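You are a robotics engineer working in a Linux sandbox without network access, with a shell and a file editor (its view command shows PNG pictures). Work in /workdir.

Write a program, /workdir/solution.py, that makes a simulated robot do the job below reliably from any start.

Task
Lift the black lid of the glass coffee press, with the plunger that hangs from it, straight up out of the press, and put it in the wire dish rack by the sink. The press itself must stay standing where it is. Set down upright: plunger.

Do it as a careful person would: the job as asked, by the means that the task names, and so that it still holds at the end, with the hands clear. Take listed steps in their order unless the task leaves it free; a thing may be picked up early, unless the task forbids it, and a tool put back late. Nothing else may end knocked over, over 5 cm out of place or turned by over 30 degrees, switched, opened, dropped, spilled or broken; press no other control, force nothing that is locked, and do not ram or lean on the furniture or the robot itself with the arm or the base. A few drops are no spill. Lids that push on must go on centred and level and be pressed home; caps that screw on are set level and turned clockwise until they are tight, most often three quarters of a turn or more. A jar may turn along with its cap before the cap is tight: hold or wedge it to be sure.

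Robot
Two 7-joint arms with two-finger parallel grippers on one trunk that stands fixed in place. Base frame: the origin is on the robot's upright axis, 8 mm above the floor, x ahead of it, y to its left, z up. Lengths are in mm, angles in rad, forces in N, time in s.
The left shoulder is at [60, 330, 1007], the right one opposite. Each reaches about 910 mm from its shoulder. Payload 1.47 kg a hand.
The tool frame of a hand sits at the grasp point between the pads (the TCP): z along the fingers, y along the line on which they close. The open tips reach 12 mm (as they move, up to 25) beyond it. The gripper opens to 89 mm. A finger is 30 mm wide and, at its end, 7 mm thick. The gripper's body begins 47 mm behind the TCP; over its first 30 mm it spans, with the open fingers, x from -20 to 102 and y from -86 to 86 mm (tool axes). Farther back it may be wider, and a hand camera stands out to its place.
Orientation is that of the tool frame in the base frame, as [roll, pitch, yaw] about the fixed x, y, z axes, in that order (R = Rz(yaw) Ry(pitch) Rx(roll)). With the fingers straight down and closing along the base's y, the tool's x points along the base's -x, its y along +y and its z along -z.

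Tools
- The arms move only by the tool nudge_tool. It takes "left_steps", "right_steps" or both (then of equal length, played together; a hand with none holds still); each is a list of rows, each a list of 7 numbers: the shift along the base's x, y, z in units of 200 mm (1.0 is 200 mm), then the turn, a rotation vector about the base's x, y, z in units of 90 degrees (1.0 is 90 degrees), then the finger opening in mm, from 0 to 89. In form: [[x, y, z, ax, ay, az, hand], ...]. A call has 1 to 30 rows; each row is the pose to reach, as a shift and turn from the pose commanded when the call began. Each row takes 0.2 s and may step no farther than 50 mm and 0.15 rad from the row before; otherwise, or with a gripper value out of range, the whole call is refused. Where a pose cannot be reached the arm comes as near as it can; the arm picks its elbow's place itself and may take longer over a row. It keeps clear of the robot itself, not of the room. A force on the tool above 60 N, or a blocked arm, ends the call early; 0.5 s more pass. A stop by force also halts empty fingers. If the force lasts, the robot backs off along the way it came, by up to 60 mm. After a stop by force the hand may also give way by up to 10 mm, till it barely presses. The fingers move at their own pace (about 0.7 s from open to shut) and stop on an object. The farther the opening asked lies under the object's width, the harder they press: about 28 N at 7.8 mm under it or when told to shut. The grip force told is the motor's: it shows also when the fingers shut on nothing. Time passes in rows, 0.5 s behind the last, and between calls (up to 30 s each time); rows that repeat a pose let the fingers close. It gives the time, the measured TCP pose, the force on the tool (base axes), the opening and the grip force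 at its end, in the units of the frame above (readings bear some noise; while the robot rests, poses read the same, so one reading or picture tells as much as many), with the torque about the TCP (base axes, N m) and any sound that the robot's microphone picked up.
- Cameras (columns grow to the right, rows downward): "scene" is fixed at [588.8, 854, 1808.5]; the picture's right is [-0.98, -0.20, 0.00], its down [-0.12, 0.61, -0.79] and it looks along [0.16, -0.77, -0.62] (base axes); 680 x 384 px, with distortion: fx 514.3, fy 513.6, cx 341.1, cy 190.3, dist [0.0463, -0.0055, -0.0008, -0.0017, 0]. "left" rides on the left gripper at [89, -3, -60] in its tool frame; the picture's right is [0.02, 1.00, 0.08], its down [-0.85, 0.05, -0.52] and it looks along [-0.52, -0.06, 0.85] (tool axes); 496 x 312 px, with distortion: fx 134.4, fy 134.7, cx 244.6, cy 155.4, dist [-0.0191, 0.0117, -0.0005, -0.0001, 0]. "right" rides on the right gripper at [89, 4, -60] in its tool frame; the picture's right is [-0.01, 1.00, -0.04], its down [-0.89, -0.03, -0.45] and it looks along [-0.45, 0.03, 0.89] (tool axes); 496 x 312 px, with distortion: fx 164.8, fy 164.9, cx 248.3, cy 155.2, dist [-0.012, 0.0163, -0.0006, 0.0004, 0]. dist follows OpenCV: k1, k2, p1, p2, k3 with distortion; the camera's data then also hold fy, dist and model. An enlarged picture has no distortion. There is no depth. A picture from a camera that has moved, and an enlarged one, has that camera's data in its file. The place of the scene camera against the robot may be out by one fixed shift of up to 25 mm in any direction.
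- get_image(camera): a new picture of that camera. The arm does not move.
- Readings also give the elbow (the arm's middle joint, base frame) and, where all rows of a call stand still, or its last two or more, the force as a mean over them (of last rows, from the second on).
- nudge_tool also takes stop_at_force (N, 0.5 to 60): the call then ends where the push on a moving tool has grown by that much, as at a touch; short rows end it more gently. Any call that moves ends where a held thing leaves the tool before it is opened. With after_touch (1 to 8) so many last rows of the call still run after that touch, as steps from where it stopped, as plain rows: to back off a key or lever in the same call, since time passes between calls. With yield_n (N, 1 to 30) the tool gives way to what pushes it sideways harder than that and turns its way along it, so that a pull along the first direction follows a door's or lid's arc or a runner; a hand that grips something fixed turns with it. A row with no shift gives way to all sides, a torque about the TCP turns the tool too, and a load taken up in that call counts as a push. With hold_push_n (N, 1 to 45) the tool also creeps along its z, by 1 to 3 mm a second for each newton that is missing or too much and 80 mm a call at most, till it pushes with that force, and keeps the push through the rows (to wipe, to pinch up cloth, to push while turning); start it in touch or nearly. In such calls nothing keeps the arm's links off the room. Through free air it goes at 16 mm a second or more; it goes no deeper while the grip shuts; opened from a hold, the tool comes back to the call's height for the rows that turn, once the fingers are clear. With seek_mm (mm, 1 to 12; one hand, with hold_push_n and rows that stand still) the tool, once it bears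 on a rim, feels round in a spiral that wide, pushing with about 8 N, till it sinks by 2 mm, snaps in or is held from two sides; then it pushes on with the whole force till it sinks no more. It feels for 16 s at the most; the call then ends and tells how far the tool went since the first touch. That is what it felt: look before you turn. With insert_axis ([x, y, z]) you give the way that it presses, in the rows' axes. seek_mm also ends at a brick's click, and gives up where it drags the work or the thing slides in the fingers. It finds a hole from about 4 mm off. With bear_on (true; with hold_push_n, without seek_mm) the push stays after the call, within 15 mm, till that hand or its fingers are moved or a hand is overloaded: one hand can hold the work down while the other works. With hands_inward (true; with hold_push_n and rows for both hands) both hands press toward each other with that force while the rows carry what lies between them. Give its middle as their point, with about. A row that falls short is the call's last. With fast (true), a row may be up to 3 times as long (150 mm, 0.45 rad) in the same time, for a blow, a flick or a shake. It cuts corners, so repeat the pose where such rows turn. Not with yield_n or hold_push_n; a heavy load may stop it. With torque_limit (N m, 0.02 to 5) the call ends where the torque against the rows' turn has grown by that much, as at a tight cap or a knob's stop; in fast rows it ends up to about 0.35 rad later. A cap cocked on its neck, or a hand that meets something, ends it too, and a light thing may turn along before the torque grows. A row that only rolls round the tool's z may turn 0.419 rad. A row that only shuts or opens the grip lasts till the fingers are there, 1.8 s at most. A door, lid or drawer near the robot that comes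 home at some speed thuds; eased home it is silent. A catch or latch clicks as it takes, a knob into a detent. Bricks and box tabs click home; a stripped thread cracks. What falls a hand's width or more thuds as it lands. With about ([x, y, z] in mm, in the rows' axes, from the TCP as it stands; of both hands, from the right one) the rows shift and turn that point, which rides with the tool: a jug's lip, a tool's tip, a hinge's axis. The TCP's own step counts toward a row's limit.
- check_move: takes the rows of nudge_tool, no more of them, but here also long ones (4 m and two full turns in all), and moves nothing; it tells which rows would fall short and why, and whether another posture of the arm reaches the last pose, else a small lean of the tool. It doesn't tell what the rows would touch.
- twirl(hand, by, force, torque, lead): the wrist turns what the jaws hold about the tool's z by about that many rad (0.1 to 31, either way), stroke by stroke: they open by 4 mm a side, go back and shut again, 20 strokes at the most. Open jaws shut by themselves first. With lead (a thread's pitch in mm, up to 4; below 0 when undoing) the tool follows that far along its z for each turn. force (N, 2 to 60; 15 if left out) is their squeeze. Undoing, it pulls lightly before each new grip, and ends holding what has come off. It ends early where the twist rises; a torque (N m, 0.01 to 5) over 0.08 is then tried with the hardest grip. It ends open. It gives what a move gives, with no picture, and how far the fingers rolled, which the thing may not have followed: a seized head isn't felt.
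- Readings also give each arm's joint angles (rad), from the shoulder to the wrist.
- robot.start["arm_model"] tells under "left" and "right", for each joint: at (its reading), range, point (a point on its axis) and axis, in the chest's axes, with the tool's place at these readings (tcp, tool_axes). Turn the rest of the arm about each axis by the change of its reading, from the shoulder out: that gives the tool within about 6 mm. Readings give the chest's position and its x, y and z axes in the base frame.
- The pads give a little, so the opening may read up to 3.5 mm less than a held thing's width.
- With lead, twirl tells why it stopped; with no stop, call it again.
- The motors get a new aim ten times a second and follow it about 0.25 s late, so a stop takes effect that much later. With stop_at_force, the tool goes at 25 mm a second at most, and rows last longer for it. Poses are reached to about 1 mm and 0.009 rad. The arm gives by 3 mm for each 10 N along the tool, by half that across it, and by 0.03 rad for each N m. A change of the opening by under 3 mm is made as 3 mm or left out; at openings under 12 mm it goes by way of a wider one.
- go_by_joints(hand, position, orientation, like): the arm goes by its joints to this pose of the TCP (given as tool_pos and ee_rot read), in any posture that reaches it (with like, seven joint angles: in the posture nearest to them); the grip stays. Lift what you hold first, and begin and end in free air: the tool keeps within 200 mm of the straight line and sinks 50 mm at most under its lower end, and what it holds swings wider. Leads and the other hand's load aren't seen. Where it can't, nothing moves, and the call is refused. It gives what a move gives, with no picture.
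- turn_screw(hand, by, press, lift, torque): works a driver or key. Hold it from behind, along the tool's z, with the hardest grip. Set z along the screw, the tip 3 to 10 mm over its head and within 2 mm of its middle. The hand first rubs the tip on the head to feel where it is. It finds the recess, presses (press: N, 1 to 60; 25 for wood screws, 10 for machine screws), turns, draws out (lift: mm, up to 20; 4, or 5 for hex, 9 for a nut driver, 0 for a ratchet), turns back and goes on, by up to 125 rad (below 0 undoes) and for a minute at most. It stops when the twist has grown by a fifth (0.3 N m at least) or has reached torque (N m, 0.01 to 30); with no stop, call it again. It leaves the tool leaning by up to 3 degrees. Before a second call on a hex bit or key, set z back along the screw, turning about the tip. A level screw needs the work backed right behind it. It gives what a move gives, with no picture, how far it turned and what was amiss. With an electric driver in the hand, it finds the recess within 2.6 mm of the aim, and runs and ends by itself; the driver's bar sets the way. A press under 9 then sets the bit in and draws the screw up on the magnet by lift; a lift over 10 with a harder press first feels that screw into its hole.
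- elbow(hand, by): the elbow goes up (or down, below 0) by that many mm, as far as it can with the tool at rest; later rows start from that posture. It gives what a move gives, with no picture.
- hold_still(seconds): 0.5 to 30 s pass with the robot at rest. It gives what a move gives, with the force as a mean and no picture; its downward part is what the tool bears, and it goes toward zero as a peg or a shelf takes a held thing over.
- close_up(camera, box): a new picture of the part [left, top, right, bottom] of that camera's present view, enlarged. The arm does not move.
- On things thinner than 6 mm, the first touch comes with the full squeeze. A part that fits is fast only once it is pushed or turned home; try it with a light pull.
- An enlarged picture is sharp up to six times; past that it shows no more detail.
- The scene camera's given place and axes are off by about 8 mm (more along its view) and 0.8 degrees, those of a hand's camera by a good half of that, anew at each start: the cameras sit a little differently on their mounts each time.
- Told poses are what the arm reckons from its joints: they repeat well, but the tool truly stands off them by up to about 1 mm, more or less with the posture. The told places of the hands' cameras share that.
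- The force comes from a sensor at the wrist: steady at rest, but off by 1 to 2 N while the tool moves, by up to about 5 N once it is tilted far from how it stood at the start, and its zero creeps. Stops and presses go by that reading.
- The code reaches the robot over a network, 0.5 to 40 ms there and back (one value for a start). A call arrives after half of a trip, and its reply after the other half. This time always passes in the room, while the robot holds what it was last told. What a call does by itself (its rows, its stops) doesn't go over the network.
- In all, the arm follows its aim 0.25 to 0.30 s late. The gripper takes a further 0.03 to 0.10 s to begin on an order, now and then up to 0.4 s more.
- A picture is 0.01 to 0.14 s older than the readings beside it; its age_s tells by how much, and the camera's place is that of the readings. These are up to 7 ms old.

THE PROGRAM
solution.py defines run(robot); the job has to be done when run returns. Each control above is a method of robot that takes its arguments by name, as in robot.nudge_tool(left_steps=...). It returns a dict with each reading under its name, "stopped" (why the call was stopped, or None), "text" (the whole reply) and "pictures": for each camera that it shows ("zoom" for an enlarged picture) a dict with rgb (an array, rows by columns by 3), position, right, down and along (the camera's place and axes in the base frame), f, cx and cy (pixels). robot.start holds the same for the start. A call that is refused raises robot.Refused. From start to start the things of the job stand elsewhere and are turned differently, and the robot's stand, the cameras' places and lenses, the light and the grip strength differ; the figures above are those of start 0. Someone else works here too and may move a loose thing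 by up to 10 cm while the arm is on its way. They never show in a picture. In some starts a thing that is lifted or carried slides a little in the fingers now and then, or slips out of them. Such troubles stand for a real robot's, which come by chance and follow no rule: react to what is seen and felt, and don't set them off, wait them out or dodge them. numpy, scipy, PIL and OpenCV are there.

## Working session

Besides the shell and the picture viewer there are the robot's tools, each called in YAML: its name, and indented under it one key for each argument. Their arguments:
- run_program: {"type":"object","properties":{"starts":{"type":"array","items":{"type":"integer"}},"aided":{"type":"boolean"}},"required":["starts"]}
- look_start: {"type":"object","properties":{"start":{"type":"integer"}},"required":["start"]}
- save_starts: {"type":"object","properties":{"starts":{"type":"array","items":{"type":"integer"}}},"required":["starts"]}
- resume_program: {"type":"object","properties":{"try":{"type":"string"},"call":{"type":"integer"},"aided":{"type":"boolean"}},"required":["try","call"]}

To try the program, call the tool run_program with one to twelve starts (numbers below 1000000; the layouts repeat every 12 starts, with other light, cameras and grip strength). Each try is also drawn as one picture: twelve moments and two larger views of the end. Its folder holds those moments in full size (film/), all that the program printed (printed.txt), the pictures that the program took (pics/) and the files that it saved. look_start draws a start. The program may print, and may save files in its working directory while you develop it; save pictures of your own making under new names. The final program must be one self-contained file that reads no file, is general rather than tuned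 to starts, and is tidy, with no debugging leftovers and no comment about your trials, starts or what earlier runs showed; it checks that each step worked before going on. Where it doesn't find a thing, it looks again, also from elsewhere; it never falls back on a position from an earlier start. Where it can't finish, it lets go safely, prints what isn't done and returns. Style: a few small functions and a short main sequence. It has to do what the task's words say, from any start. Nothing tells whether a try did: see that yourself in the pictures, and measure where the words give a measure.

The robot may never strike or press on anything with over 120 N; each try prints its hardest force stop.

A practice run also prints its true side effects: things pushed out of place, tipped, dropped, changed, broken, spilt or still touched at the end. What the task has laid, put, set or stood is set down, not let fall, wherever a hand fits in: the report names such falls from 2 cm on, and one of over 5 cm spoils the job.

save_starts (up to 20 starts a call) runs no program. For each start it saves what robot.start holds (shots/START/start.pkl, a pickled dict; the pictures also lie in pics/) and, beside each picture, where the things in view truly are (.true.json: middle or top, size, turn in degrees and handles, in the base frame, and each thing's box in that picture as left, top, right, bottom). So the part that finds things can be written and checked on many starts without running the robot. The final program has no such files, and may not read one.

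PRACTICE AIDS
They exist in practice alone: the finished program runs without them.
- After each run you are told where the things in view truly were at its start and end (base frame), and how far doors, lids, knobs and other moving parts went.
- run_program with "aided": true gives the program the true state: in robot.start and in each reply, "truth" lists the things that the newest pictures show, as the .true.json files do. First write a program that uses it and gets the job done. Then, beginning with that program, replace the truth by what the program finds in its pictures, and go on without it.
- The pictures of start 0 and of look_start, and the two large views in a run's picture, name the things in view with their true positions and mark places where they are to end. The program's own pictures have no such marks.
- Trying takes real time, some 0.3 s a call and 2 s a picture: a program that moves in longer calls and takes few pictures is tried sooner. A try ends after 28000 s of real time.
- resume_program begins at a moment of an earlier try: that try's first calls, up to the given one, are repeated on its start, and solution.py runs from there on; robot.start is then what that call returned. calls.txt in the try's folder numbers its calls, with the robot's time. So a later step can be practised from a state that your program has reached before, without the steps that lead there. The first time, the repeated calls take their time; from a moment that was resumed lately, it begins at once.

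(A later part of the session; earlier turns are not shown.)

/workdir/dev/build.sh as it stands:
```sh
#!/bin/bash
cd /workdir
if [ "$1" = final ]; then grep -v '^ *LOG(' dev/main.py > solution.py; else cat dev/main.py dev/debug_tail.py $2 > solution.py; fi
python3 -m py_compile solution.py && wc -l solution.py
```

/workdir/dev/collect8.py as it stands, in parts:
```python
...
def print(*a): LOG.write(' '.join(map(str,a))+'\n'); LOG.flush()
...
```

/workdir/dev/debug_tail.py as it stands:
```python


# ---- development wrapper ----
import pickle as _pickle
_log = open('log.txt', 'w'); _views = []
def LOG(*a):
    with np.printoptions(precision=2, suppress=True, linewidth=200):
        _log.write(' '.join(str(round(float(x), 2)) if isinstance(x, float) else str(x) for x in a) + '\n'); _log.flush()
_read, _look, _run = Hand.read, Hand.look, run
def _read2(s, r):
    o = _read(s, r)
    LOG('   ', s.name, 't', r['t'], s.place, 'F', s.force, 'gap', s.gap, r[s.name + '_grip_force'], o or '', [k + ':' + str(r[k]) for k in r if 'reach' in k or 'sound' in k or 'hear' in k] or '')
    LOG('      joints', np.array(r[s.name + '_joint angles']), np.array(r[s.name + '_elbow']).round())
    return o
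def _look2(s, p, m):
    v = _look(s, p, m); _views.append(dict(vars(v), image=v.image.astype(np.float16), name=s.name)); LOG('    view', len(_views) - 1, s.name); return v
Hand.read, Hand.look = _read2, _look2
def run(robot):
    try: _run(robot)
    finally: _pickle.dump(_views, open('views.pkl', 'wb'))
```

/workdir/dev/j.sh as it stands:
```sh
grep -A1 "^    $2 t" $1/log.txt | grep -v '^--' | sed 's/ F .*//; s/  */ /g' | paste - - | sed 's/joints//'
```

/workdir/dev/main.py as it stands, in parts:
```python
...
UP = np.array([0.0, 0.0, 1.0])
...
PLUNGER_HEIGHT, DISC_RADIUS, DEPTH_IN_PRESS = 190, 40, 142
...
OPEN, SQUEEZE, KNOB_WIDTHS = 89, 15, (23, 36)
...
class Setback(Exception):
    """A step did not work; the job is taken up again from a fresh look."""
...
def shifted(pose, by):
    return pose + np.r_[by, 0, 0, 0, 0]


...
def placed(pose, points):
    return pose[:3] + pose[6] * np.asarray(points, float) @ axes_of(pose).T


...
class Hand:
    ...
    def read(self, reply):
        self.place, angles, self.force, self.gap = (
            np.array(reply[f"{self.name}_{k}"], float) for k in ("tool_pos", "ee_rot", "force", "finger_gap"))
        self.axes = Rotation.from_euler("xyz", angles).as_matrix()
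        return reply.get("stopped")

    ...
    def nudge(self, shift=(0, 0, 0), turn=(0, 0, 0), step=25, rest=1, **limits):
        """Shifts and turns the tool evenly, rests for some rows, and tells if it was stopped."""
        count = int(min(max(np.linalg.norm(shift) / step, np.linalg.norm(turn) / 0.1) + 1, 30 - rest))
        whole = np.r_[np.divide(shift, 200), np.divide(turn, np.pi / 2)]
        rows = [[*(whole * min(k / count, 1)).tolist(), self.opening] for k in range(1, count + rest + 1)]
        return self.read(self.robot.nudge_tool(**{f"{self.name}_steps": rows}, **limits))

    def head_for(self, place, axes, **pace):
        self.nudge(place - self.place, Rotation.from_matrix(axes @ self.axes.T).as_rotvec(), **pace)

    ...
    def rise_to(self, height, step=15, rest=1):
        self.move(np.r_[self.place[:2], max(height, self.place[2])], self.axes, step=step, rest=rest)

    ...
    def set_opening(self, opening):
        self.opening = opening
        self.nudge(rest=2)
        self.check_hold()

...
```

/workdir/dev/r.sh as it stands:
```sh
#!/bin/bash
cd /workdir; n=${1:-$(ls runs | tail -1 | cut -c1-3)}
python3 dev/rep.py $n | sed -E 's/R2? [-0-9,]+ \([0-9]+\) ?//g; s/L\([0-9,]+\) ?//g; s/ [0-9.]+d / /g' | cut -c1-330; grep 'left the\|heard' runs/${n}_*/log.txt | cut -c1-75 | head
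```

run_program:
  starts: [5008,5009,5010,5005,205,1005]

```text
start 5008: the program ran to its end; ended at 73 s after 55 calls; force stops 0; side effects: none; picture: runs/023_start5008/film.png
truly, at the start (base frame, mm): plunger middle [739.0, 218.0, 1001.0], turned -90.0 degrees; dish rack middle [816.0, -192.0, 920.0], turned -174.0 degrees; coffee press middle [739.0, 191.0, 964.0], turned -90.0 degrees
truly, at the end (base frame, mm): plunger middle [780.0, -127.0, 991.0], turned -113.0 degrees; dish rack middle [816.0, -192.0, 920.0], turned -174.0 degrees; coffee press middle [739.0, 191.0, 964.0], turned -90.0 degrees; cooker back left knob middle [542.0, 421.0, 814.0], turned to 180.0 degrees (shut 180.0, open 0.0); cooker back right knob middle [542.0, 330.0, 814.0], turned to 180.0 degrees (shut 180.0, open 0.0); cooker front left knob middle [542.0, 512.0, 814.0], turned to 180.0 degrees (shut 180.0, open 0.0); cooker front right knob middle [543.0, 239.0, 814.0], turned to 180.0 degrees (shut 180.0, open 0.0); cooker oven dial middle [543.0, 147.0, 814.0], turned to 0.0 degrees (shut 0.0, open 260.0)
truly, parts that move: cooker back left knob turns from 180 (shut) to 0 (open) degrees: 180 at the start, 180 to 180 on the way, 180 at the end; cooker back right knob turns from 180 (shut) to 0 (open) degrees: 180 at the start, 180 to 180 on the way, 180 at the end; cooker front left knob turns from 180 (shut) to 0 (open) degrees: 180 at the start, 180 to 180 on the way, 180 at the end; cooker front right knob turns from 180 (shut) to 0 (open) degrees: 180 at the start, 180 to 180 on the way, 180 at the end; cooker oven dial turns from 0 (shut) to 260 (open) degrees: 0 at the start, 0 to 0 on the way, 0 at the end
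The plunger stands upright in the dish rack.
Done.

start 5009: the program ran to its end; ended at 72 s after 55 calls; force stops 0; side effects: none; picture: runs/023_start5009/film.png
truly, at the start (base frame, mm): plunger middle [758.0, 256.0, 983.0], turned -81.0 degrees; dish rack middle [895.0, -201.0, 909.0], turned 107.0 degrees; coffee press middle [762.0, 231.0, 948.0], turned -81.0 degrees
truly, at the end (base frame, mm): plunger middle [817.0, -97.0, 974.0], turned -106.0 degrees; dish rack middle [895.0, -201.0, 909.0], turned 107.0 degrees; coffee press middle [762.0, 231.0, 948.0], turned -81.0 degrees; cooker back right knob middle [567.0, 349.0, 803.0], turned to 180.0 degrees (shut 180.0, open 0.0); cooker back left knob middle [562.0, 440.0, 803.0], turned to 180.0 degrees (shut 180.0, open 0.0); cooker front right knob middle [572.0, 257.0, 803.0], turned to 180.0 degrees (shut 180.0, open 0.0); cooker front left knob middle [557.0, 531.0, 803.0], turned to 180.0 degrees (shut 180.0, open 0.0); cooker oven dial middle [577.0, 166.0, 803.0], turned to 0.0 degrees (shut 0.0, open 260.0)
truly, parts that move: cooker back right knob turns from 180 (shut) to 0 (open) degrees: 180 at the start, 180 to 180 on the way, 180 at the end; cooker back left knob turns from 180 (shut) to 0 (open) degrees: 180 at the start, 180 to 180 on the way, 180 at the end; cooker front right knob turns from 180 (shut) to 0 (open) degrees: 180 at the start, 180 to 180 on the way, 180 at the end; cooker front left knob turns from 180 (shut) to 0 (open) degrees: 180 at the start, 180 to 180 on the way, 180 at the end; cooker oven dial turns from 0 (shut) to 260 (open) degrees: 0 at the start, 0 to 0 on the way, 0 at the end
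The plunger stands upright in the dish rack.
Done.

start 5010: the program ran to its end; ended at 68 s after 55 calls; force stops 0; side effects: none; picture: runs/023_start5010/film.png
truly, at the start (base frame, mm): plunger middle [689.0, 256.0, 989.0], turned -93.0 degrees; dish rack middle [787.0, -179.0, 913.0], turned 22.0 degrees; coffee press middle [688.0, 230.0, 953.0], turned -93.0 degrees
truly, at the end (base frame, mm): plunger middle [713.0, -266.0, 980.0], turned -125.0 degrees; dish rack middle [787.0, -179.0, 913.0], turned 22.0 degrees; coffee press middle [688.0, 230.0, 954.0], turned -93.0 degrees; cooker back right knob middle [507.0, 368.0, 807.0], turned to 180.0 degrees (shut 180.0, open 0.0); cooker back left knob middle [507.0, 459.0, 807.0], turned to 180.0 degrees (shut 180.0, open 0.0); cooker front right knob middle [507.0, 277.0, 807.0], turned to 180.0 degrees (shut 180.0, open 0.0); cooker front left knob middle [508.0, 550.0, 807.0], turned to 180.0 degrees (shut 180.0, open 0.0); cooker oven dial middle [506.0, 185.0, 807.0], turned to 0.0 degrees (shut 0.0, open 260.0)
truly, parts that move: cooker back right knob turns from 180 (shut) to 0 (open) degrees: 180 at the start, 180 to 180 on the way, 180 at the end; cooker back left knob turns from 180 (shut) to 0 (open) degrees: 180 at the start, 180 to 180 on the way, 180 at the end; cooker front right knob turns from 180 (shut) to 0 (open) degrees: 180 at the start, 180 to 180 on the way, 180 at the end; cooker front left knob turns from 180 (shut) to 0 (open) degrees: 180 at the start, 180 to 180 on the way, 180 at the end; cooker oven dial turns from 0 (shut) to 260 (open) degrees: 0 at the start, 0 to 0 on the way, 0 at the end; galley sink tap spout turns from 0 (shut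) to 60 (open) degrees: 0 at the start, 0 to 0 on the way, 0 at the end
The plunger stands upright in the dish rack.
Done.

start 5005: the program ran to its end; ended at 70 s after 55 calls; force stops 0; side effects: none; picture: runs/023_start5005/film.png
truly, at the start (base frame, mm): plunger middle [726.0, 233.0, 984.0], turned -105.0 degrees; dish rack middle [871.0, -155.0, 907.0], turned 26.0 degrees; coffee press middle [719.0, 208.0, 948.0], turned -105.0 degrees
truly, at the end (base frame, mm): plunger middle [868.0, -229.0, 974.0], turned -138.0 degrees; dish rack middle [871.0, -155.0, 907.0], turned 26.0 degrees; coffee press middle [719.0, 208.0, 948.0], turned -105.0 degrees; cooker back left knob middle [536.0, 433.0, 801.0], turned to 180.0 degrees (shut 180.0, open 0.0); cooker back right knob middle [543.0, 342.0, 801.0], turned to 180.0 degrees (shut 180.0, open 0.0); cooker front left knob middle [530.0, 524.0, 801.0], turned to 180.0 degrees (shut 180.0, open 0.0); cooker front right knob middle [549.0, 250.0, 801.0], turned to 180.0 degrees (shut 180.0, open 0.0); cooker oven dial middle [555.0, 159.0, 801.0], turned to 0.0 degrees (shut 0.0, open 260.0)
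truly, parts that move: cooker back left knob turns from 180 (shut) to 0 (open) degrees: 180 at the start, 180 to 180 on the way, 180 at the end; cooker back right knob turns from 180 (shut) to 0 (open) degrees: 180 at the start, 180 to 180 on the way, 180 at the end; cooker front left knob turns from 180 (shut) to 0 (open) degrees: 180 at the start, 180 to 180 on the way, 180 at the end; cooker front right knob turns from 180 (shut) to 0 (open) degrees: 180 at the start, 180 to 180 on the way, 180 at the end; cooker oven dial turns from 0 (shut) to 260 (open) degrees: 0 at the start, 0 to 0 on the way, 0 at the end; galley sink tap spout turns from 0 (shut) to 60 (open) degrees: 0 at the start, 0 to 0 on the way, 0 at the end
The plunger stands upright in the dish rack.
Done.

start 205: the program ran to its end; ended at 71 s after 55 calls; force stops 0; side effects: none; picture: runs/023_start205/film.png
truly, at the start (base frame, mm): plunger middle [726.0, 233.0, 984.0], turned -105.0 degrees; dish rack middle [871.0, -155.0, 907.0], turned 26.0 degrees; coffee press middle [719.0, 208.0, 948.0], turned -105.0 degrees
truly, at the end (base frame, mm): plunger middle [871.0, -232.0, 974.0], turned -139.0 degrees; dish rack middle [871.0, -155.0, 907.0], turned 26.0 degrees; coffee press middle [719.0, 208.0, 948.0], turned -105.0 degrees; cooker back left knob middle [536.0, 433.0, 801.0], turned to 180.0 degrees (shut 180.0, open 0.0); cooker back right knob middle [543.0, 342.0, 801.0], turned to 180.0 degrees (shut 180.0, open 0.0); cooker front left knob middle [530.0, 524.0, 801.0], turned to 180.0 degrees (shut 180.0, open 0.0); cooker front right knob middle [549.0, 250.0, 801.0], turned to 180.0 degrees (shut 180.0, open 0.0); cooker oven dial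 middle [555.0, 159.0, 801.0], turned to -0.0 degrees (shut 0.0, open 260.0)
truly, parts that move: cooker back left knob turns from 180 (shut) to 0 (open) degrees: 180 at the start, 180 to 180 on the way, 180 at the end; cooker back right knob turns from 180 (shut) to 0 (open) degrees: 180 at the start, 180 to 180 on the way, 180 at the end; cooker front left knob turns from 180 (shut) to 0 (open) degrees: 180 at the start, 180 to 180 on the way, 180 at the end; cooker front right knob turns from 180 (shut) to 0 (open) degrees: 180 at the start, 180 to 180 on the way, 180 at the end; cooker oven dial turns from 0 (shut) to 260 (open) degrees: -0 at the start, -0 to -0 on the way, -0 at the end; galley sink tap spout turns from 0 (shut) to 60 (open) degrees: 0 at the start, 0 to 0 on the way, 0 at the end
The plunger stands upright in the dish rack.
Done.

start 1005: the program ran to its end; ended at 148 s after 105 calls; force stops 0; side effects: none; picture: runs/023_start1005/film.png
truly, at the start (base frame, mm): plunger middle [704.0, 201.0, 989.0], turned -96.0 degrees; dish rack middle [722.0, -253.0, 913.0], turned 176.0 degrees; coffee press middle [701.0, 176.0, 954.0], turned -96.0 degrees
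truly, at the end (base frame, mm): plunger middle [691.0, -179.0, 980.0], turned -121.0 degrees; dish rack middle [722.0, -253.0, 913.0], turned 176.0 degrees; coffee press middle [701.0, 176.0, 954.0], turned -96.0 degrees; cooker back left knob middle [527.0, 430.0, 807.0], turned to 180.0 degrees (shut 180.0, open 0.0); cooker back right knob middle [523.0, 338.0, 807.0], turned to 180.0 degrees (shut 180.0, open 0.0); cooker front left knob middle [531.0, 521.0, 807.0], turned to 180.0 degrees (shut 180.0, open 0.0); cooker front right knob middle [518.0, 247.0, 807.0], turned to 180.0 degrees (shut 180.0, open 0.0); cooker oven dial middle [514.0, 156.0, 807.0], turned to -0.0 degrees (shut 0.0, open 260.0)
truly, parts that move: cooker back left knob turns from 180 (shut) to 0 (open) degrees: 180 at the start, 180 to 180 on the way, 180 at the end; cooker back right knob turns from 180 (shut) to 0 (open) degrees: 180 at the start, 180 to 180 on the way, 180 at the end; cooker front left knob turns from 180 (shut) to 0 (open) degrees: 180 at the start, 180 to 180 on the way, 180 at the end; cooker front right knob turns from 180 (shut) to 0 (open) degrees: 180 at the start, 180 to 180 on the way, 180 at the end; cooker oven dial turns from 0 (shut) to 260 (open) degrees: -0 at the start, -0 to -0 on the way, -0 at the end
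Starting over: the knob is not between the fingers.
Starting over: the knob has slid down in the fingers.
The plunger stands upright in the dish rack.
Done.
```

```bash
cd /workdir && dev/r.sh 023; grep -h '^lid' runs/023_*/log.txt | cut -c1-200
```

```text
205(1) N -1,0,2 (68) O 0,0 (94) H 1 (91) G 14.7 W 2.6 H 1 (74) H 7 (74) D 2 P 1,-1,-1 (78,72) c 73
1005(9) N -1,0,2 (56) O 1,0 (77) H -2 (88) G 14.4 W 2.6 N 0,4,1 (53) O 0,1 (77) H -1 (87) G 14.7 W 2.2 H -19 (87) D 14 N 0,4,1 (53) O 0,1 (75) H -1 (88) G 14.5 W 2.8 H -2 (73) H -4 (80) D 10 P -1,-3,-1 (78,62) c 77
5005(1) N -1,-1,1 (69) O 0,0 (84) H 0 (89) G 14.5 W 1.9 H -1 (71) H 1 (75) D -0 P -1,0,0 (75,63) c 73
5008(4) N 0,0,2 (62) O 0,0 (70) H -5 (66) G 15.6 W 1.4 H -5 (80) H 1 (85) D -4 P 1,0,-2 (70,63) c 78
5009(5) N -2,1,4 (61) O 1,-1 (61) H -2 (78) G 13.5 W 1.2 H -2 (86) H -3 (83) D 1 P 0,-1,0 (83,68) c 51
5010(6) N -2,-2,1 (64) O 0,1 (64) H 1 (76) G 14.0 W 1.5 H 0 (70) H -9 (75) D 10 P 0,-1,-1 (68,68) c 80
R [-0.3  0.6  0.8] [2.2 2.3 1.8]
R2 [0.1 0.4 0.8] [2.3 1.9 1.9]
N [-0.9  0.8  1.7] [0.7 1.8 0.9]
runs/023_start1005/log.txt:    left t 43.0 [ 694.5  202.8 1208. ] F [ 0.2  
lid left [ 691.81  211.61 1092.2 ] [ 702.35  201.25 1087.69   -0.      0.      0.      1.02] [0.85 0.89]
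lid left [ 694.28  216.01 1092.16] [ 704.7   204.38 1087.05   -0.      0.      0.      1.02] [0.88 0.89]
lid left [ 693.05  213.87 1092.08] [ 703.69  204.23 1087.05   -0.      0.      0.      1.02] [0.88 0.9 ]
lid right [ 686.85 -183.55 1079.78] [ 689.32 -178.8  1077.93   -0.      0.01    0.      1.02] [0.73 0.87]
lid left [ 720.71  238.83 1085.01] [ 725.98  233.98 1084.25   -0.01   -0.01    0.      1.03] [0.91 0.77]
lid right [ 851.56 -244.97 1085.23] [ 871.38 -234.25 1076.72   -0.     -0.01    0.      1.03] [1.   0.95]
lid left [ 722.18  238.34 1082.5 ] [ 726.47  234.1  1082.63    0.01    0.01    0.      1.03] [0.89 0.77]
lid right [ 868.02 -231.12 1069.3 ] [ 868.68 -231.36 1071.08    0.      0.01    0.      1.03] [0.98 0.91]
lid left [ 724.72  230.2  1106.89] [ 739.64  218.39 1104.39   -0.     -0.01    0.      1.08] [0.86 0.67]
lid right [ 774.84 -134.43 1093.75] [ 780.48 -128.1  1093.52   -0.     -0.      0.      1.07] [0.88 0.89]
lid left [ 752.22  261.25 1084.76] [ 754.54  258.33 1082.7    -0.      0.      0.      1.01] [0.87 0.77]
lid right [ 813.64  -93.03 1069.06] [ 813.16  -94.1  1074.09   -0.01    0.      0.      1.  ] [0.88 0.91]
lid left [ 687.26  257.1  1085.47] [ 687.94  254.15 1085.32   -0.      0.      0.      1.02] [0.84 0.77]
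lid right [ 709.14 -269.24 1081.92] [ 710.04 -267.61 1079.63   -0.      0.01    0.      1.01] [0.96 0.91]
```

View /workdir/runs/023_start1005/film.png

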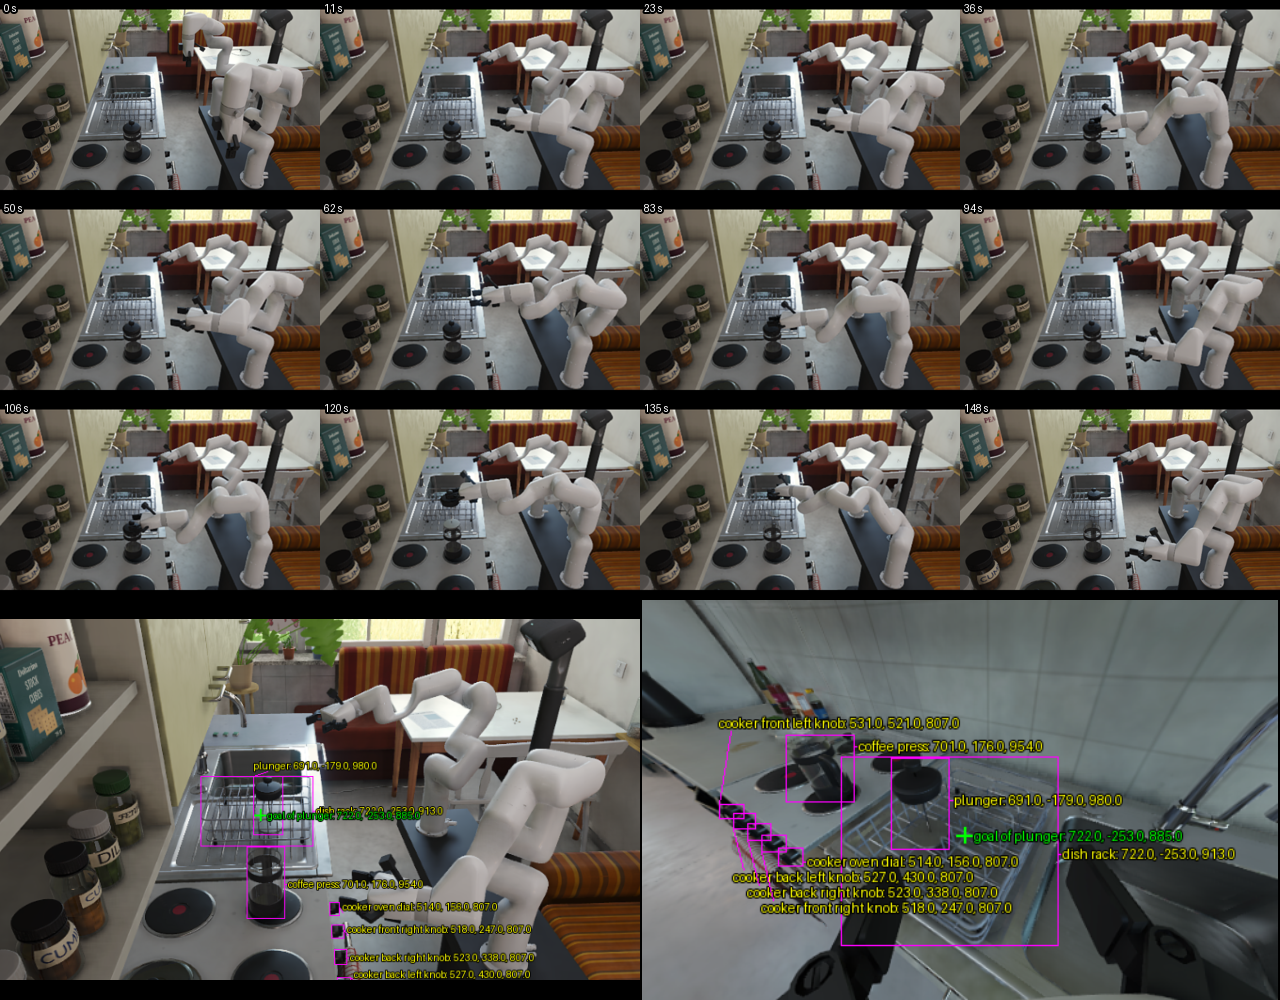

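```bash
cd /workdir && bash dev/j.sh runs/023_start1005 left | cut -c1-150; cat dev/t26.py | head -40
```

```text
 left t 0.0 [ 362.5 592.5 1230.7]	  [-0.68 -0.11 -0.03 1.39 -0. 1.87 2.43] [ 74. 343. 1304.]
 left t 5.8 [ 362.5 592.4 1230.7]	  [-0.68 -0.11 -0.03 1.39 -0. 1.87 2.43] [ 74. 343. 1304.]
 left t 11.3 [ 505.1 390.2 1230.6]	  [-0.83 -0.67 0.23 2.47 1.78 1.13 -1.81] [ -27. 217. 1268.]
 left t 13.5 [ 504.4 389.7 1074.6]	  [-0.81 -0.48 0.26 2.72 1.96 1.21 -2.28] [ 8. 256. 1291.]
 left t 23.5 [ 505. 389.9 1230. ]	  [-0.82 -0.67 0.22 2.47 1.77 1.13 -1.82] [ -28. 220. 1269.]
 left t 27.4 [ 588.8 223.8 1230.7]	  [ 0.19 -0.37 -0. 2.43 -0.04 -0.29 0.03] [ 5. 341. 1299.]
 left t 29.3 [ 589. 224.1 1094.1]	  [ 0.17 -0.1 0.03 2.63 -0.01 -0.76 0.01] [ 82. 325. 1304.]
 left t 31.3 [ 694.3 202.8 1080.6]	  [ 0.17 0.24 0.03 2.25 0.01 -0.72 -0.02] [ 178. 308. 1279.]
 left t 32.9 [ 694.2 203. 1080.6]	  [ 0.18 0.24 0.03 2.25 0.03 -0.72 -0.03] [ 178. 307. 1279.]
 left t 36.3 [ 694.3 202.9 1070.4]	  [ 0.18 0.26 0.03 2.25 0.03 -0.75 -0.03] [ 184. 306. 1276.]
 left t 37.3 [ 694.1 202.8 1071.1]	  [ 0.18 0.26 0.03 2.25 0.03 -0.74 -0.03] [ 184. 306. 1277.]
 left t 38.7 [ 694.2 203. 1071.6]	  [ 0.18 0.26 0.03 2.25 0.02 -0.75 -0.02] [ 184. 306. 1277.]
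 left t 40.7 [ 695. 202.7 1089.5]	  [ 0.18 0.22 0.03 2.24 0.03 -0.69 -0.03] [ 173. 308. 1281.]
 left t 43.0 [ 694.5 202.8 1208. ]	  [ 0.18 0.02 0.03 2.11 0.06 -0.36 -0.06] [ 118. 318. 1299.]
 left t 44.7 [ 694.5 202.8 1207.8]	  [ 0.18 0.02 0.03 2.11 0.06 -0.36 -0.06] [ 118. 318. 1299.]
 left t 46.5 [ 588.7 223.5 1229.1]	  [ 0.18 -0.36 0.03 2.44 0.06 -0.3 -0.05] [ 5. 339. 1299.]
 left t 47.5 [ 588.8 223.4 1230.3]	  [ 0.18 -0.36 0.03 2.43 0.06 -0.3 -0.05] [ 5. 339. 1299.]
 left t 50.3 [ 504.8 389.7 1229.7]	  [-0.84 -0.67 0.24 2.48 1.78 1.14 -1.81] [ -26. 215. 1268.]
 left t 52.5 [ 504.9 390.8 1074.9]	  [-0.83 -0.48 0.27 2.72 1.97 1.21 -2.28] [ 9. 254. 1290.]
 left t 58.4 [ 505.4 390.5 1230.8]	  [-0.83 -0.67 0.23 2.47 1.77 1.14 -1.81] [ -27. 218. 1269.]
 left t 61.6 [ 590.7 226.5 1230.5]	  [ 0.2 -0.36 -0. 2.43 0.01 -0.29 -0.01] [ 6. 341. 1300.]
 left t 63.6 [ 591.2 226.6 1094.2]	  [ 0.2 -0.1 -0.01 2.63 -0. -0.76 0. ] [ 84. 326. 1304.]
 left t 65.5 [ 696.5 206.3 1079.6]	  [ 0.19 0.25 -0. 2.24 -0. -0.72 0. ] [ 180. 307. 1278.]
 left t 67.2 [ 696.3 206.4 1079.4]	  [ 0.19 0.25 -0. 2.24 -0. -0.72 0. ] [ 180. 307. 1278.]
 left t 70.5 [ 696.6 205.9 1070.1]	  [ 0.19 0.27 -0. 2.25 -0. -0.75 0. ] [ 186. 305. 1276.]
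 left t 71.4 [ 696.2 206. 1071. ]	  [ 0.19 0.27 -0. 2.25 -0. -0.74 0. ] [ 185. 306. 1276.]
 left t 73.1 [ 696.2 205.9 1071.3]	  [ 0.19 0.27 -0. 2.25 -0. -0.74 0. ] [ 185. 306. 1276.]
 left t 75.0 [ 696.5 206. 1089.6]	  [ 0.19 0.22 -0. 2.24 -0. -0.69 0. ] [ 174. 308. 1281.]
 left t 77.4 [ 695.9 205.9 1207.4]	  [ 0.19 0.03 0. 2.11 0. -0.37 0. ] [ 119. 319. 1299.]
 left t 83.1 [ 696.8 206.4 1087.2]	  [ 0.19 0.23 0.01 2.24 -0. -0.7 0. ] [ 176. 308. 1280.]
 left t 84.7 [ 696.9 206.3 1086.8]	  [ 0.19 0.23 0.01 2.24 -0. -0.7 0. ] [ 175. 308. 1280.]
 left t 86.5 [ 590.6 226.6 1108.6]	  [ 0.18 -0.14 0.01 2.62 -0. -0.71 0. ] [ 71. 328. 1304.]
 left t 88.2 [ 590.3 226.6 1231. ]	  [ 0.19 -0.36 0. 2.43 -0.01 -0.3 0.01] [ 6. 340. 1300.]
 left t 91.6 [ 504.8 389.7 1230.6]	  [-0.84 -0.67 0.23 2.47 1.77 1.14 -1.81] [ -27. 216. 1268.]
 left t 93.8 [ 505. 390.2 1074.1]	  [-0.82 -0.48 0.27 2.72 1.97 1.2 -2.28] [ 8. 254. 1290.]
 left t 99.7 [ 505.1 390.3 1230.3]	  [-0.82 -0.67 0.23 2.47 1.77 1.13 -1.81] [ -28. 218. 1268.]
 left t 102.6 [ 590.4 227.3 1230.5]	  [ 0.17 -0.36 0.02 2.43 0. -0.29 0. ] [ 6. 339. 1300.]
 left t 104.6 [ 589.6 225.1 1094. ]	  [ 0.18 -0.1 0.01 2.63 -0.01 -0.75 0.01] [ 81. 326. 1304.]
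 left t 106.5 [ 696.1 206.3 1079.8]	  [ 0.18 0.24 0.01 2.25 0.01 -0.72 -0.01] [ 179. 307. 1279.]
 left t 108.1 [ 696. 206.3 1079.7]	  [ 0.18 0.24 0.01 2.25 0.01 -0.72 -0.01] [ 179. 307. 1279.]
 left t 111.4 [ 695.9 206.4 1070.4]	  [ 0.18 0.27 0.01 2.25 0.01 -0.75 -0.01] [ 185. 306. 1276.]
 left t 112.4 [ 695.7 206.4 1071.1]	  [ 0.18 0.26 0.01 2.25 0.01 -0.74 -0.01] [ 185. 306. 1276.]
 left t 113.8 [ 695.7 206.4 1071.5]	  [ 0.18 0.26 0.01 2.25 0.01 -0.75 -0.01] [ 185. 306. 1276.]
 left t 115.8 [ 695.8 206.7 1089.5]	  [ 0.18 0.22 0.01 2.24 0.01 -0.69 -0.01] [ 173. 308. 1281.]
 left t 118.1 [ 695.7 207. 1207.4]	  [ 0.18 0.02 0.01 2.11 0.01 -0.37 -0.01] [ 118. 319. 1299.]
 left t 119.6 [ 695.7 207.2 1248.3]	  [ 0.18 -0.01 0.01 2.03 0.01 -0.25 -0.01] [ 107. 321. 1301.]
 left t 121.9 [ 693.7 46.9 1248. ]	  [ 0.38 0.14 0.06 1.85 0.11 -0.22 -0.11] [ 145. 292. 1290.]
 left t 124.7 [ 688.7 -177.5 1183.8]	  [ 0.67 0.59 0.04 1.39 0.12 -0.21 -0.14] [ 220. 201. 1222.]
 left t 128.0 [ 690. -179. 1185.8]	  [ 0.67 0.59 0.03 1.37 0.12 -0.2 -0.13] [ 221. 199. 1221.]
 left t 133.6 [ 691. -179.3 1074.5]	  [ 0.62 0.73 0.1 1.49 0.07 -0.45 -0.13] [ 247. 189. 1191.]
 left t 135.2 [ 690.6 -179.2 1074.6]	  [ 0.62 0.72 0.1 1.49 0.07 -0.44 -0.13] [ 246. 190. 1192.]
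 left t 137.0 [ 606.6 -110.7 1096.9]	  [ 0.56 0.36 0.14 2.02 0.05 -0.6 -0.09] [ 184. 243. 1263.]
 left t 138.9 [ 606.2 -111.4 1230.3]	  [ 0.61 0.18 0.1 1.85 0.11 -0.26 -0.12] [ 142. 267. 1286.]
 left t 141.8 [ 504.7 389.6 1230.3]	  [-0.84 -0.67 0.23 2.47 1.77 1.15 -1.81] [ -26. 216. 1268.]
 left t 143.9 [ 505.2 390.2 1074.5]	  [-0.82 -0.48 0.27 2.72 1.97 1.2 -2.28] [ 9. 254. 1290.]
from off import *
S=[]
for d in dirs('018'):
    V=views(d)
    for l in open(d+'/log.txt'):
        w=l.split();n=np.array([float(x) for x in re.findall(r'-?\d+\.?\d*',l)])
        if w[0]=='view': i=int(w[1])
        if w[0]=='lid': v=V[i-1];p=upright(n[3:6],0,poses(d)[1][6])
        if w[0]=='near': break
    S.append((v,fit(LID,[v],p,[40,40,40,0,0,0,0],5)[0]))
D=np.arange(56,104,2.)
prof=[]
for v,p in S:
    u=unit(np.r_[(v.eye-p[:3])[:2],0]);x=v.sample(v.project(placed(p,np.array([u*45-k*UP for k in D]))[None]))[0];prof.append(x-np.nanmin(x))
print(*[f'{k:.0f}:{x:.1f}' for k,x in zip(D,np.nanmedian(prof,0))])
```

```bash
cd /workdir && python3 - <<'E'
import glob,re,numpy as np
for d in sorted(glob.glob('runs/0*')):
    try: L=open(d+'/log.txt').read().split('\n')
    except: continue
    for l in L:
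        if l.startswith('lid'):
            n=[float(x) for x in re.findall(r'-?\d+\.?\d*',l)]
            if len(n)>=12 and np.hypot(n[6],n[7])>0.05 and min(n[10:])>0.35: print(d,l[:170])
E
grep -v joints runs/021_start5010/log.txt | cut -c1-170 | sed -n 1,80p; cat runs/021_start5010/printed.txt
```

```text
runs/021_start5009 lid left [ 799.81  226.94 1095.33] [ 779.43  234.84 1100.88    0.11    0.13    0.      1.  ] [0.98 0.87]
runs/021_start5010 lid left [ 768.58  213.22 1090.34] [ 732.88  232.64 1102.16    0.13    0.24    0.      1.01] [0.64 0.73]
    left t 0.0 [ 364.1  144.4 1237.6] F [0. 0. 0.] gap 88.8 0.1  
calib left [-6.41  0.02  6.52] [0.91]
    left t 4.1 [ 519.4  330.1 1216.6] F [ 0.7  2.2 -1. ] gap 88.8 0.1  
    right t 0.0 [ 376.5 -107.  1223.2] F [0. 0. 0.] gap 88.8 0.1  
calib right [-4.99  1.43  0.73] [0.79]
    right t 8.1 [ 519.6 -330.  1216.5] F [-0.2  0.4 -0.8] gap 88.8 0.1  
    right t 10.0 [ 505.2 -420.2 1160.6] F [ 0.   0.4 -0.3] gap 88.8 0.0  
calib right [-4.8   1.43  0.7 ] [0.97]
    left t 12.3 [ 505.3  389.8 1074.8] F [ 0.3  1.7 -1. ] gap 88.8 0.0  
calib left [-6.43  0.13  6.6 ] [0.97]
    view 0 right
    view 1 right
    view 2 left
shares [0.85 0.72] [0.71 0.61] [0.74 0.61] [0.63 0.55] [0.59 0.51] [0.67 0.48] [0.47 0.4 ]
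rack [ 783.71 -180.93  859.53    0.      0.      0.38    1.  ] 0.78
    view 3 right
    view 4 right
    view 5 left
shares [0.85 0.73] [0.72 0.61] [0.69 0.55] [0.62 0.46] [0.63 0.57] [0.61 0.51] [0.56 0.43] [0.86 0.73]
rack again [ 783.74 -180.67  859.49    0.      0.      0.38    1.  ] 0.82
    view 6 left
    view 7 left
    view 8 right
lid left [ 686.06  254.9  1086.02] [ 687.98  253.95 1086.9    -0.      0.      0.      1.02] [0.83 0.77]
spot False (np.float64(-15.781673651158362), array([ 713.1 , -278.13, 1077.84]))
    left t 22.4 [ 573.4  267.6 1095.1] F [-0.1  2.2 -1. ] gap 88.8 0.2  
    left t 23.4 [ 572.8  268.9 1095.3] F [ 0.   1.8 -0.9] gap 88.8 0.0  
    view 9 left
near [ 687.79  254.4  1087.31    0.      0.      0.      1.02] [0.54 0.82 0.76]
    left t 25.2 [ 680.2  254.5 1078.5] F [ 0.1  1.9 -1. ] gap 88.8 0.1  
    view 10 left
over [0.32 0.71 0.   0.   0.   0.   0.  ] [0.62]
    left t 26.9 [ 680.1  254.6 1079.2] F [ 0.7  1.9 -1.2] gap 44.8 0.1  
    left t 29.8 [ 679.7  254.7 1070.5] F [0.5 1.9 0.1] gap 44.8 0.8 stopped in row 12 (left hand): the force on the tool changed by as much as was asked; the commanded po
    left t 30.8 [ 679.8  254.8 1071.4] F [ 0.   2.  -1.1] gap 44.8 0.1  
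hang [-0.4  -0.53 -0.21 -0.01 -0.    0.    0.  ] 0.54 [0.77]
    left t 32.4 [ 679.8  254.9 1071.6] F [ 0.6  2.1 -0.2] gap 30.0 28.2  
grip [ 679.8  254.9 1071.6]
    left t 34.4 [ 680.2  255.1 1089.8] F [ 0.4  2.1 -2.7] gap 30.0 28.1  
load 1.6
    left t 36.7 [ 679.8  254.8 1207.5] F [ 0.1  2.1 -2.9] gap 29.5 0.7  
    view 11 right
hang [-0.71  0.41 -5.18 -0.01 -0.01  0.    0.  ] 1.02 [0.75]
    left t 37.6 [ 679.7  254.9 1221.6] F [ 0.2  1.8 -1.3] gap 14.8 0.0 stopped in row 2 (left hand): the held thing left the tool; the commanded pose is now the measured 
    left t 39.3 [ 679.8  254.9 1221.9] F [ 0.   2.  -1.2] gap 88.8 0.0  
    left t 41.1 [ 572.   267.1 1243.8] F [ 0.6  1.9 -1. ] gap 88.8 0.1  
    left t 43.6 [ 505.6  389.8 1074.6] F [ 0.8  1.6 -0.6] gap 88.8 0.1  
calib left [-6.43  0.15  6.59] [0.97]
    view 12 right
    view 13 right
    view 14 left
shares [0.88 0.74] [0.74 0.61] [0.74 0.6 ] [0.65 0.57] [0.66 0.57] [0.62 0.52] [0.7  0.57] [0.88 0.73]
rack again [ 784.22 -180.47  859.84    0.      0.      0.38    1.  ] 0.84
    view 15 left
    view 16 left
    view 17 right
lid left [ 768.58  213.22 1090.34] [ 732.88  232.64 1102.16    0.13    0.24    0.      1.01] [0.64 0.73]
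spot False (np.float64(-17.269731103920645), array([ 713.66, -278.07, 1076.06]))
    left t 49.2 [ 596.8  252.4 1114.3] F [ 0.2  2.2 -1.4] gap 88.8 0.1  
    left t 50.1 [ 618.   249.2 1109.9] F [ 0.1  1.5 -1.3] gap 88.8 0.0  
    view 18 left
near [ 727.3   234.67 1103.41    0.      0.      0.      1.02] [0.5  0.51 0.35]
    left t 52.1 [ 719.7  235.9 1096.3] F [ 0.5  1.8 -1.5] gap 88.8 0.1  
    view 19 left
over [-5.82  3.92  0.    0.    0.    0.    0.  ] [0.4]
    left t 54.1 [ 719.6  236.1 1096.2] F [ 0.7  2.2 -1.2] gap 45.2 0.1  
    left t 57.1 [ 719.3  235.8 1087.1] F [ 0.   2.2 -0.7] gap 45.2 0.0 stopped in row 12 (left hand): the force on the tool changed by as much as was asked; the commanded
    left t 58.0 [ 719.3  235.9 1088. ] F [ 0.1  2.3 -1. ] gap 45.2 0.0  
hang [ 2.47  1.1  -4.57  0.14  0.23  0.    0.  ] 15.33 [0.72]
    left t 59.7 [ 719.4  236.  1088.1] F [ 0.3  2.5 -0.8] gap 30.0 27.8  
grip [ 719.4  236.  1088.1]
    left t 61.6 [ 719.8  235.8 1107.1] F [ 0.4  2.2 -3.1] gap 30.0 27.6  
load 2.1
    left t 64.0 [ 719.   235.4 1222.2] F [-0.1  2.  -2.8] gap 30.0 28.3  
    view 20 right
hang [-1.78 -2.45  5.9   0.04  0.02  0.    0.  ] 2.56 [0.23]
    left t 65.4 [ 719.4  236.2 1263.7] F [ 0.3  2.  -3.2] gap 30.0 27.4  
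    left t 67.4 [ 688.8   96.5 1263.8] F [ 0.9  1.9 -2.6] gap 30.0 28.1  
    left t 69.3 [ 695.6  -41.3 1233.7] F [ 0.   1.6 -2.5] gap 30.0 27.7  ['left hand out of reach, approached as far as the arm can:row 7 (row 7: joint 1 at its end (1 is
    left t 70.1 [ 695.6  -40.3 1235.5] F [ 0.3  1.4 -2.6] gap 30.0 27.8  ['left hand out of reach, approached as far as the arm can:row 1 (row 1: joint 1 at its end (1 is
Starting over: the knob is not between the fingers.
Starting over: the left hand did not get where it was sent.
Not done: the plunger was not seen standing in the dish rack; the plunger was not found standing.
```

```bash
cd /workdir && cat > dev/inj1.py <<'E'


_pick_up, _done = pick_up, []
def pick_up(hand, watcher, rack, plunger, view_before):
    if not _done:
        _done.append(1)
        hand.set_opening(SQUEEZE)
        hand.rise_to(hand.place[2] + 40)
        ang = (plunger[0] * 1000) % 6.283
        foot = placed(plunger, -PLUNGER_HEIGHT * UP) + 40 * UP
        R = Rotation.from_rotvec(0.23 * np.array([np.cos(ang), np.sin(ang), 0])).as_matrix()
        hand.head_for(foot + R @ (hand.place - foot), R @ hand.axes, step=5)
        hand.nudge(-50 * UP, step=4, rest=0, stop_at_force=2)
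        print('injected', round(ang, 2), hand.place.round())
        raise Setback('injected')
    return _pick_up(hand, watcher, rack, plunger, view_before)
_ps = press_stands
def press_stands(hands, press):
    for s in ((0, 110, 0), (100, 0, 0), (60, 90, 0), (-70, 90, 0)):
        _ps(hands, shifted(press, s))
    return _ps(hands, press)
E
dev/build.sh dbg dev/inj1.py
```

```text
724 solution.py
```

run_program:
  starts: [36,37,38,39,40,41]
  aided: true

```text
start 36: the program ran to its end; ended at 126 s after 91 calls; force stops 0; side effects: none; picture: runs/024_start36/film.png
truly, at the start (base frame, mm): plunger middle [749.0, 195.0, 977.0], turned -99.0 degrees; dish rack middle [869.0, -185.0, 905.0], turned -13.0 degrees; coffee press middle [745.0, 170.0, 943.0], turned -99.0 degrees
truly, at the end (base frame, mm): plunger middle [764.0, -228.0, 969.0], turned -127.0 degrees; dish rack middle [869.0, -185.0, 905.0], turned -13.0 degrees; coffee press middle [745.0, 170.0, 943.0], turned -99.0 degrees; cooker back left knob middle [551.0, 416.0, 799.0], turned to 180.0 degrees (shut 180.0, open 0.0); cooker back right knob middle [554.0, 324.0, 799.0], turned to 180.0 degrees (shut 180.0, open 0.0); cooker front left knob middle [548.0, 507.0, 799.0], turned to 180.0 degrees (shut 180.0, open 0.0); cooker front right knob middle [557.0, 233.0, 799.0], turned to 180.0 degrees (shut 180.0, open 0.0); cooker oven dial middle [560.0, 142.0, 799.0], turned to 0.0 degrees (shut 0.0, open 260.0)
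truly, parts that move: cooker back left knob turns from 180 (shut) to 0 (open) degrees: 180 at the start, 180 to 180 on the way, 180 at the end; cooker back right knob turns from 180 (shut) to 0 (open) degrees: 180 at the start, 180 to 180 on the way, 180 at the end; cooker front left knob turns from 180 (shut) to 0 (open) degrees: 180 at the start, 180 to 180 on the way, 180 at the end; cooker front right knob turns from 180 (shut) to 0 (open) degrees: 180 at the start, 180 to 180 on the way, 180 at the end; cooker oven dial turns from 0 (shut) to 260 (open) degrees: 0 at the start, 0 to 0 on the way, 0 at the end
injected 6.14 [ 733.  158. 1077.]
Starting over: injected.
The plunger stands upright in the dish rack.
Done.

start 37: the program ran to its end; ended at 120 s after 91 calls; force stops 0; side effects: none; picture: runs/024_start37/film.png
truly, at the start (base frame, mm): plunger middle [726.0, 233.0, 984.0], turned -105.0 degrees; dish rack middle [871.0, -155.0, 907.0], turned 26.0 degrees; coffee press middle [719.0, 208.0, 948.0], turned -105.0 degrees
truly, at the end (base frame, mm): plunger middle [868.0, -234.0, 974.0], turned -138.0 degrees; dish rack middle [871.0, -155.0, 907.0], turned 26.0 degrees; coffee press middle [719.0, 208.0, 948.0], turned -105.0 degrees; cooker back left knob middle [536.0, 433.0, 801.0], turned to 180.0 degrees (shut 180.0, open 0.0); cooker back right knob middle [543.0, 342.0, 801.0], turned to 180.0 degrees (shut 180.0, open 0.0); cooker front left knob middle [530.0, 524.0, 801.0], turned to 180.0 degrees (shut 180.0, open 0.0); cooker front right knob middle [549.0, 251.0, 801.0], turned to 180.0 degrees (shut 180.0, open 0.0); cooker oven dial middle [555.0, 160.0, 801.0], turned to -0.0 degrees (shut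 0.0, open 260.0)
truly, parts that move: cooker back left knob turns from 180 (shut) to 0 (open) degrees: 180 at the start, 180 to 180 on the way, 180 at the end; cooker back right knob turns from 180 (shut) to 0 (open) degrees: 180 at the start, 180 to 180 on the way, 180 at the end; cooker front left knob turns from 180 (shut) to 0 (open) degrees: 180 at the start, 180 to 180 on the way, 180 at the end; cooker front right knob turns from 180 (shut) to 0 (open) degrees: 180 at the start, 180 to 180 on the way, 180 at the end; cooker oven dial turns from 0 (shut) to 260 (open) degrees: -0 at the start, -0 to -0 on the way, -0 at the end; galley sink tap spout turns from 0 (shut) to 60 (open) degrees: 0 at the start, 0 to 0 on the way, 0 at the end
injected 5.68 [ 696.  195. 1083.]
Starting over: injected.
The plunger stands upright in the dish rack.
Done.

start 38: the program ran to its end; ended at 117 s after 91 calls; force stops 0; side effects: none; picture: runs/024_start38/film.png
truly, at the start (base frame, mm): plunger middle [737.0, 179.0, 983.0], turned -106.0 degrees; dish rack middle [862.0, -180.0, 908.0], turned 1.0 degrees; coffee press middle [730.0, 154.0, 948.0], turned -106.0 degrees; cooker front right knob middle [544.0, 233.0, 802.0], turned to 180.0 degrees (shut 180.0, open 0.0); cooker oven dial middle [546.0, 142.0, 802.0], turned to -0.0 degrees (shut 0.0, open 260.0)
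truly, at the end (base frame, mm): plunger middle [827.0, -248.0, 974.0], turned -136.0 degrees; dish rack middle [862.0, -180.0, 908.0], turned 1.0 degrees; coffee press middle [729.0, 154.0, 948.0], turned -106.0 degrees; cooker back left knob middle [540.0, 416.0, 802.0], turned to 180.0 degrees (shut 180.0, open 0.0); cooker back right knob middle [542.0, 324.0, 802.0], turned to 180.0 degrees (shut 180.0, open 0.0); cooker front left knob middle [539.0, 507.0, 802.0], turned to 180.0 degrees (shut 180.0, open 0.0); cooker front right knob middle [544.0, 233.0, 802.0], turned to 180.0 degrees (shut 180.0, open 0.0); cooker oven dial middle [546.0, 142.0, 802.0], turned to -0.0 degrees (shut 0.0, open 260.0)
truly, parts that move: cooker front right knob turns from 180 (shut) to 0 (open) degrees: 180 at the start, 180 to 180 on the way, 180 at the end; cooker oven dial turns from 0 (shut) to 260 (open) degrees: -0 at the start, -0 to -0 on the way, -0 at the end; cooker back left knob turns from 180 (shut) to 0 (open) degrees: 180 at the start, 180 to 180 on the way, 180 at the end; cooker back right knob turns from 180 (shut) to 0 (open) degrees: 180 at the start, 180 to 180 on the way, 180 at the end; cooker front left knob turns from 180 (shut) to 0 (open) degrees: 180 at the start, 180 to 180 on the way, 180 at the end; galley sink tap spout turns from 0 (shut) to 60 (open) degrees: 0 at the start, 0 to 0 on the way, 0 at the end
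injected 2.62 [ 750.  209. 1086.]
Starting over: injected.
The plunger stands upright in the dish rack.
Done.

start 39: the program ran to its end; ended at 124 s after 91 calls; force stops 0; side effects: none; picture: runs/024_start39/film.png
truly, at the start (base frame, mm): plunger middle [739.0, 307.0, 987.0], turned -100.0 degrees; dish rack middle [887.0, -81.0, 911.0], turned 97.0 degrees; coffee press middle [735.0, 282.0, 951.0], turned -100.0 degrees; cooker front left knob middle [518.0, 605.0, 805.0], turned to 180.0 degrees (shut 180.0, open 0.0)
truly, at the end (base frame, mm): plunger middle [816.0, 34.0, 978.0], turned -120.0 degrees; dish rack middle [887.0, -81.0, 911.0], turned 97.0 degrees; coffee press middle [735.0, 282.0, 951.0], turned -100.0 degrees; cooker back right knob middle [537.0, 424.0, 805.0], turned to 180.0 degrees (shut 180.0, open 0.0); cooker front right knob middle [546.0, 333.0, 805.0], turned to 180.0 degrees (shut 180.0, open 0.0); cooker back left knob middle [527.0, 514.0, 805.0], turned to 180.0 degrees (shut 180.0, open 0.0); cooker oven dial middle [555.0, 242.0, 805.0], turned to 0.0 degrees (shut 0.0, open 260.0); cooker front left knob middle [518.0, 605.0, 805.0], turned to 180.0 degrees (shut 180.0, open 0.0)
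truly, parts that move: cooker front left knob turns from 180 (shut) to 0 (open) degrees: 180 at the start, 180 to 180 on the way, 180 at the end; cooker back right knob turns from 180 (shut) to 0 (open) degrees: 180 at the start, 180 to 180 on the way, 180 at the end; cooker front right knob turns from 180 (shut) to 0 (open) degrees: 180 at the start, 180 to 180 on the way, 180 at the end; cooker back left knob turns from 180 (shut) to 0 (open) degrees: 180 at the start, 180 to 180 on the way, 180 at the end; cooker oven dial turns from 0 (shut) to 260 (open) degrees: 0 at the start, 0 to 0 on the way, 0 at the end
injected 0.35 [ 744.  271. 1088.]
Starting over: injected.
The plunger stands upright in the dish rack.
Done.

start 40: the program ran to its end; ended at 121 s after 91 calls; force stops 0; side effects: none; picture: runs/024_start40/film.png
truly, at the start (base frame, mm): plunger middle [739.0, 218.0, 1001.0], turned -90.0 degrees; dish rack middle [816.0, -192.0, 920.0], turned -174.0 degrees; coffee press middle [739.0, 191.0, 964.0], turned -90.0 degrees
truly, at the end (base frame, mm): plunger middle [782.0, -127.0, 991.0], turned -113.0 degrees; dish rack middle [816.0, -192.0, 920.0], turned -174.0 degrees; coffee press middle [739.0, 191.0, 964.0], turned -90.0 degrees; cooker back left knob middle [542.0, 421.0, 814.0], turned to 180.0 degrees (shut 180.0, open 0.0); cooker back right knob middle [542.0, 330.0, 814.0], turned to 180.0 degrees (shut 180.0, open 0.0); cooker front left knob middle [542.0, 512.0, 814.0], turned to 180.0 degrees (shut 180.0, open 0.0); cooker front right knob middle [543.0, 239.0, 814.0], turned to 180.0 degrees (shut 180.0, open 0.0); cooker oven dial middle [543.0, 147.0, 814.0], turned to 0.0 degrees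 (shut 0.0, open 260.0)
truly, parts that move: cooker back left knob turns from 180 (shut) to 0 (open) degrees: 180 at the start, 180 to 180 on the way, 180 at the end; cooker back right knob turns from 180 (shut) to 0 (open) degrees: 180 at the start, 180 to 180 on the way, 180 at the end; cooker front left knob turns from 180 (shut) to 0 (open) degrees: 180 at the start, 180 to 180 on the way, 180 at the end; cooker front right knob turns from 180 (shut) to 0 (open) degrees: 180 at the start, 180 to 180 on the way, 180 at the end; cooker oven dial turns from 0 (shut) to 260 (open) degrees: 0 at the start, 0 to 0 on the way, 0 at the end
injected 3.9 [ 701.  251. 1104.]
Starting over: injected.
The plunger stands upright in the dish rack.
Done.

start 41: the program ran to its end; ended at 124 s after 91 calls; force stops 0; side effects: none; picture: runs/024_start41/film.png
truly, at the start (base frame, mm): plunger middle [758.0, 256.0, 983.0], turned -81.0 degrees; dish rack middle [895.0, -201.0, 909.0], turned 107.0 degrees; coffee press middle [762.0, 231.0, 948.0], turned -81.0 degrees
truly, at the end (base frame, mm): plunger middle [820.0, -96.0, 974.0], turned -106.0 degrees; dish rack middle [895.0, -201.0, 909.0], turned 107.0 degrees; coffee press middle [762.0, 230.0, 948.0], turned -81.0 degrees; cooker back right knob middle [567.0, 349.0, 803.0], turned to 180.0 degrees (shut 180.0, open 0.0); cooker back left knob middle [562.0, 440.0, 803.0], turned to 180.0 degrees (shut 180.0, open 0.0); cooker front right knob middle [572.0, 257.0, 803.0], turned to 180.0 degrees (shut 180.0, open 0.0); cooker front left knob middle [557.0, 531.0, 803.0], turned to 180.0 degrees (shut 180.0, open 0.0); cooker oven dial middle [577.0, 166.0, 803.0], turned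 to -0.0 degrees (shut 0.0, open 260.0)
truly, parts that move: cooker back right knob turns from 180 (shut) to 0 (open) degrees: 180 at the start, 180 to 180 on the way, 180 at the end; cooker back left knob turns from 180 (shut) to 0 (open) degrees: 180 at the start, 180 to 180 on the way, 180 at the end; cooker front right knob turns from 180 (shut) to 0 (open) degrees: 180 at the start, 180 to 180 on the way, 180 at the end; cooker front left knob turns from 180 (shut) to 0 (open) degrees: 180 at the start, 180 to 180 on the way, 180 at the end; cooker oven dial turns from 0 (shut) to 260 (open) degrees: -0 at the start, -0 to -0 on the way, -0 at the end
injected 2.72 [ 768.  293. 1083.]
Starting over: injected.
The plunger stands upright in the dish rack.
Done.
```

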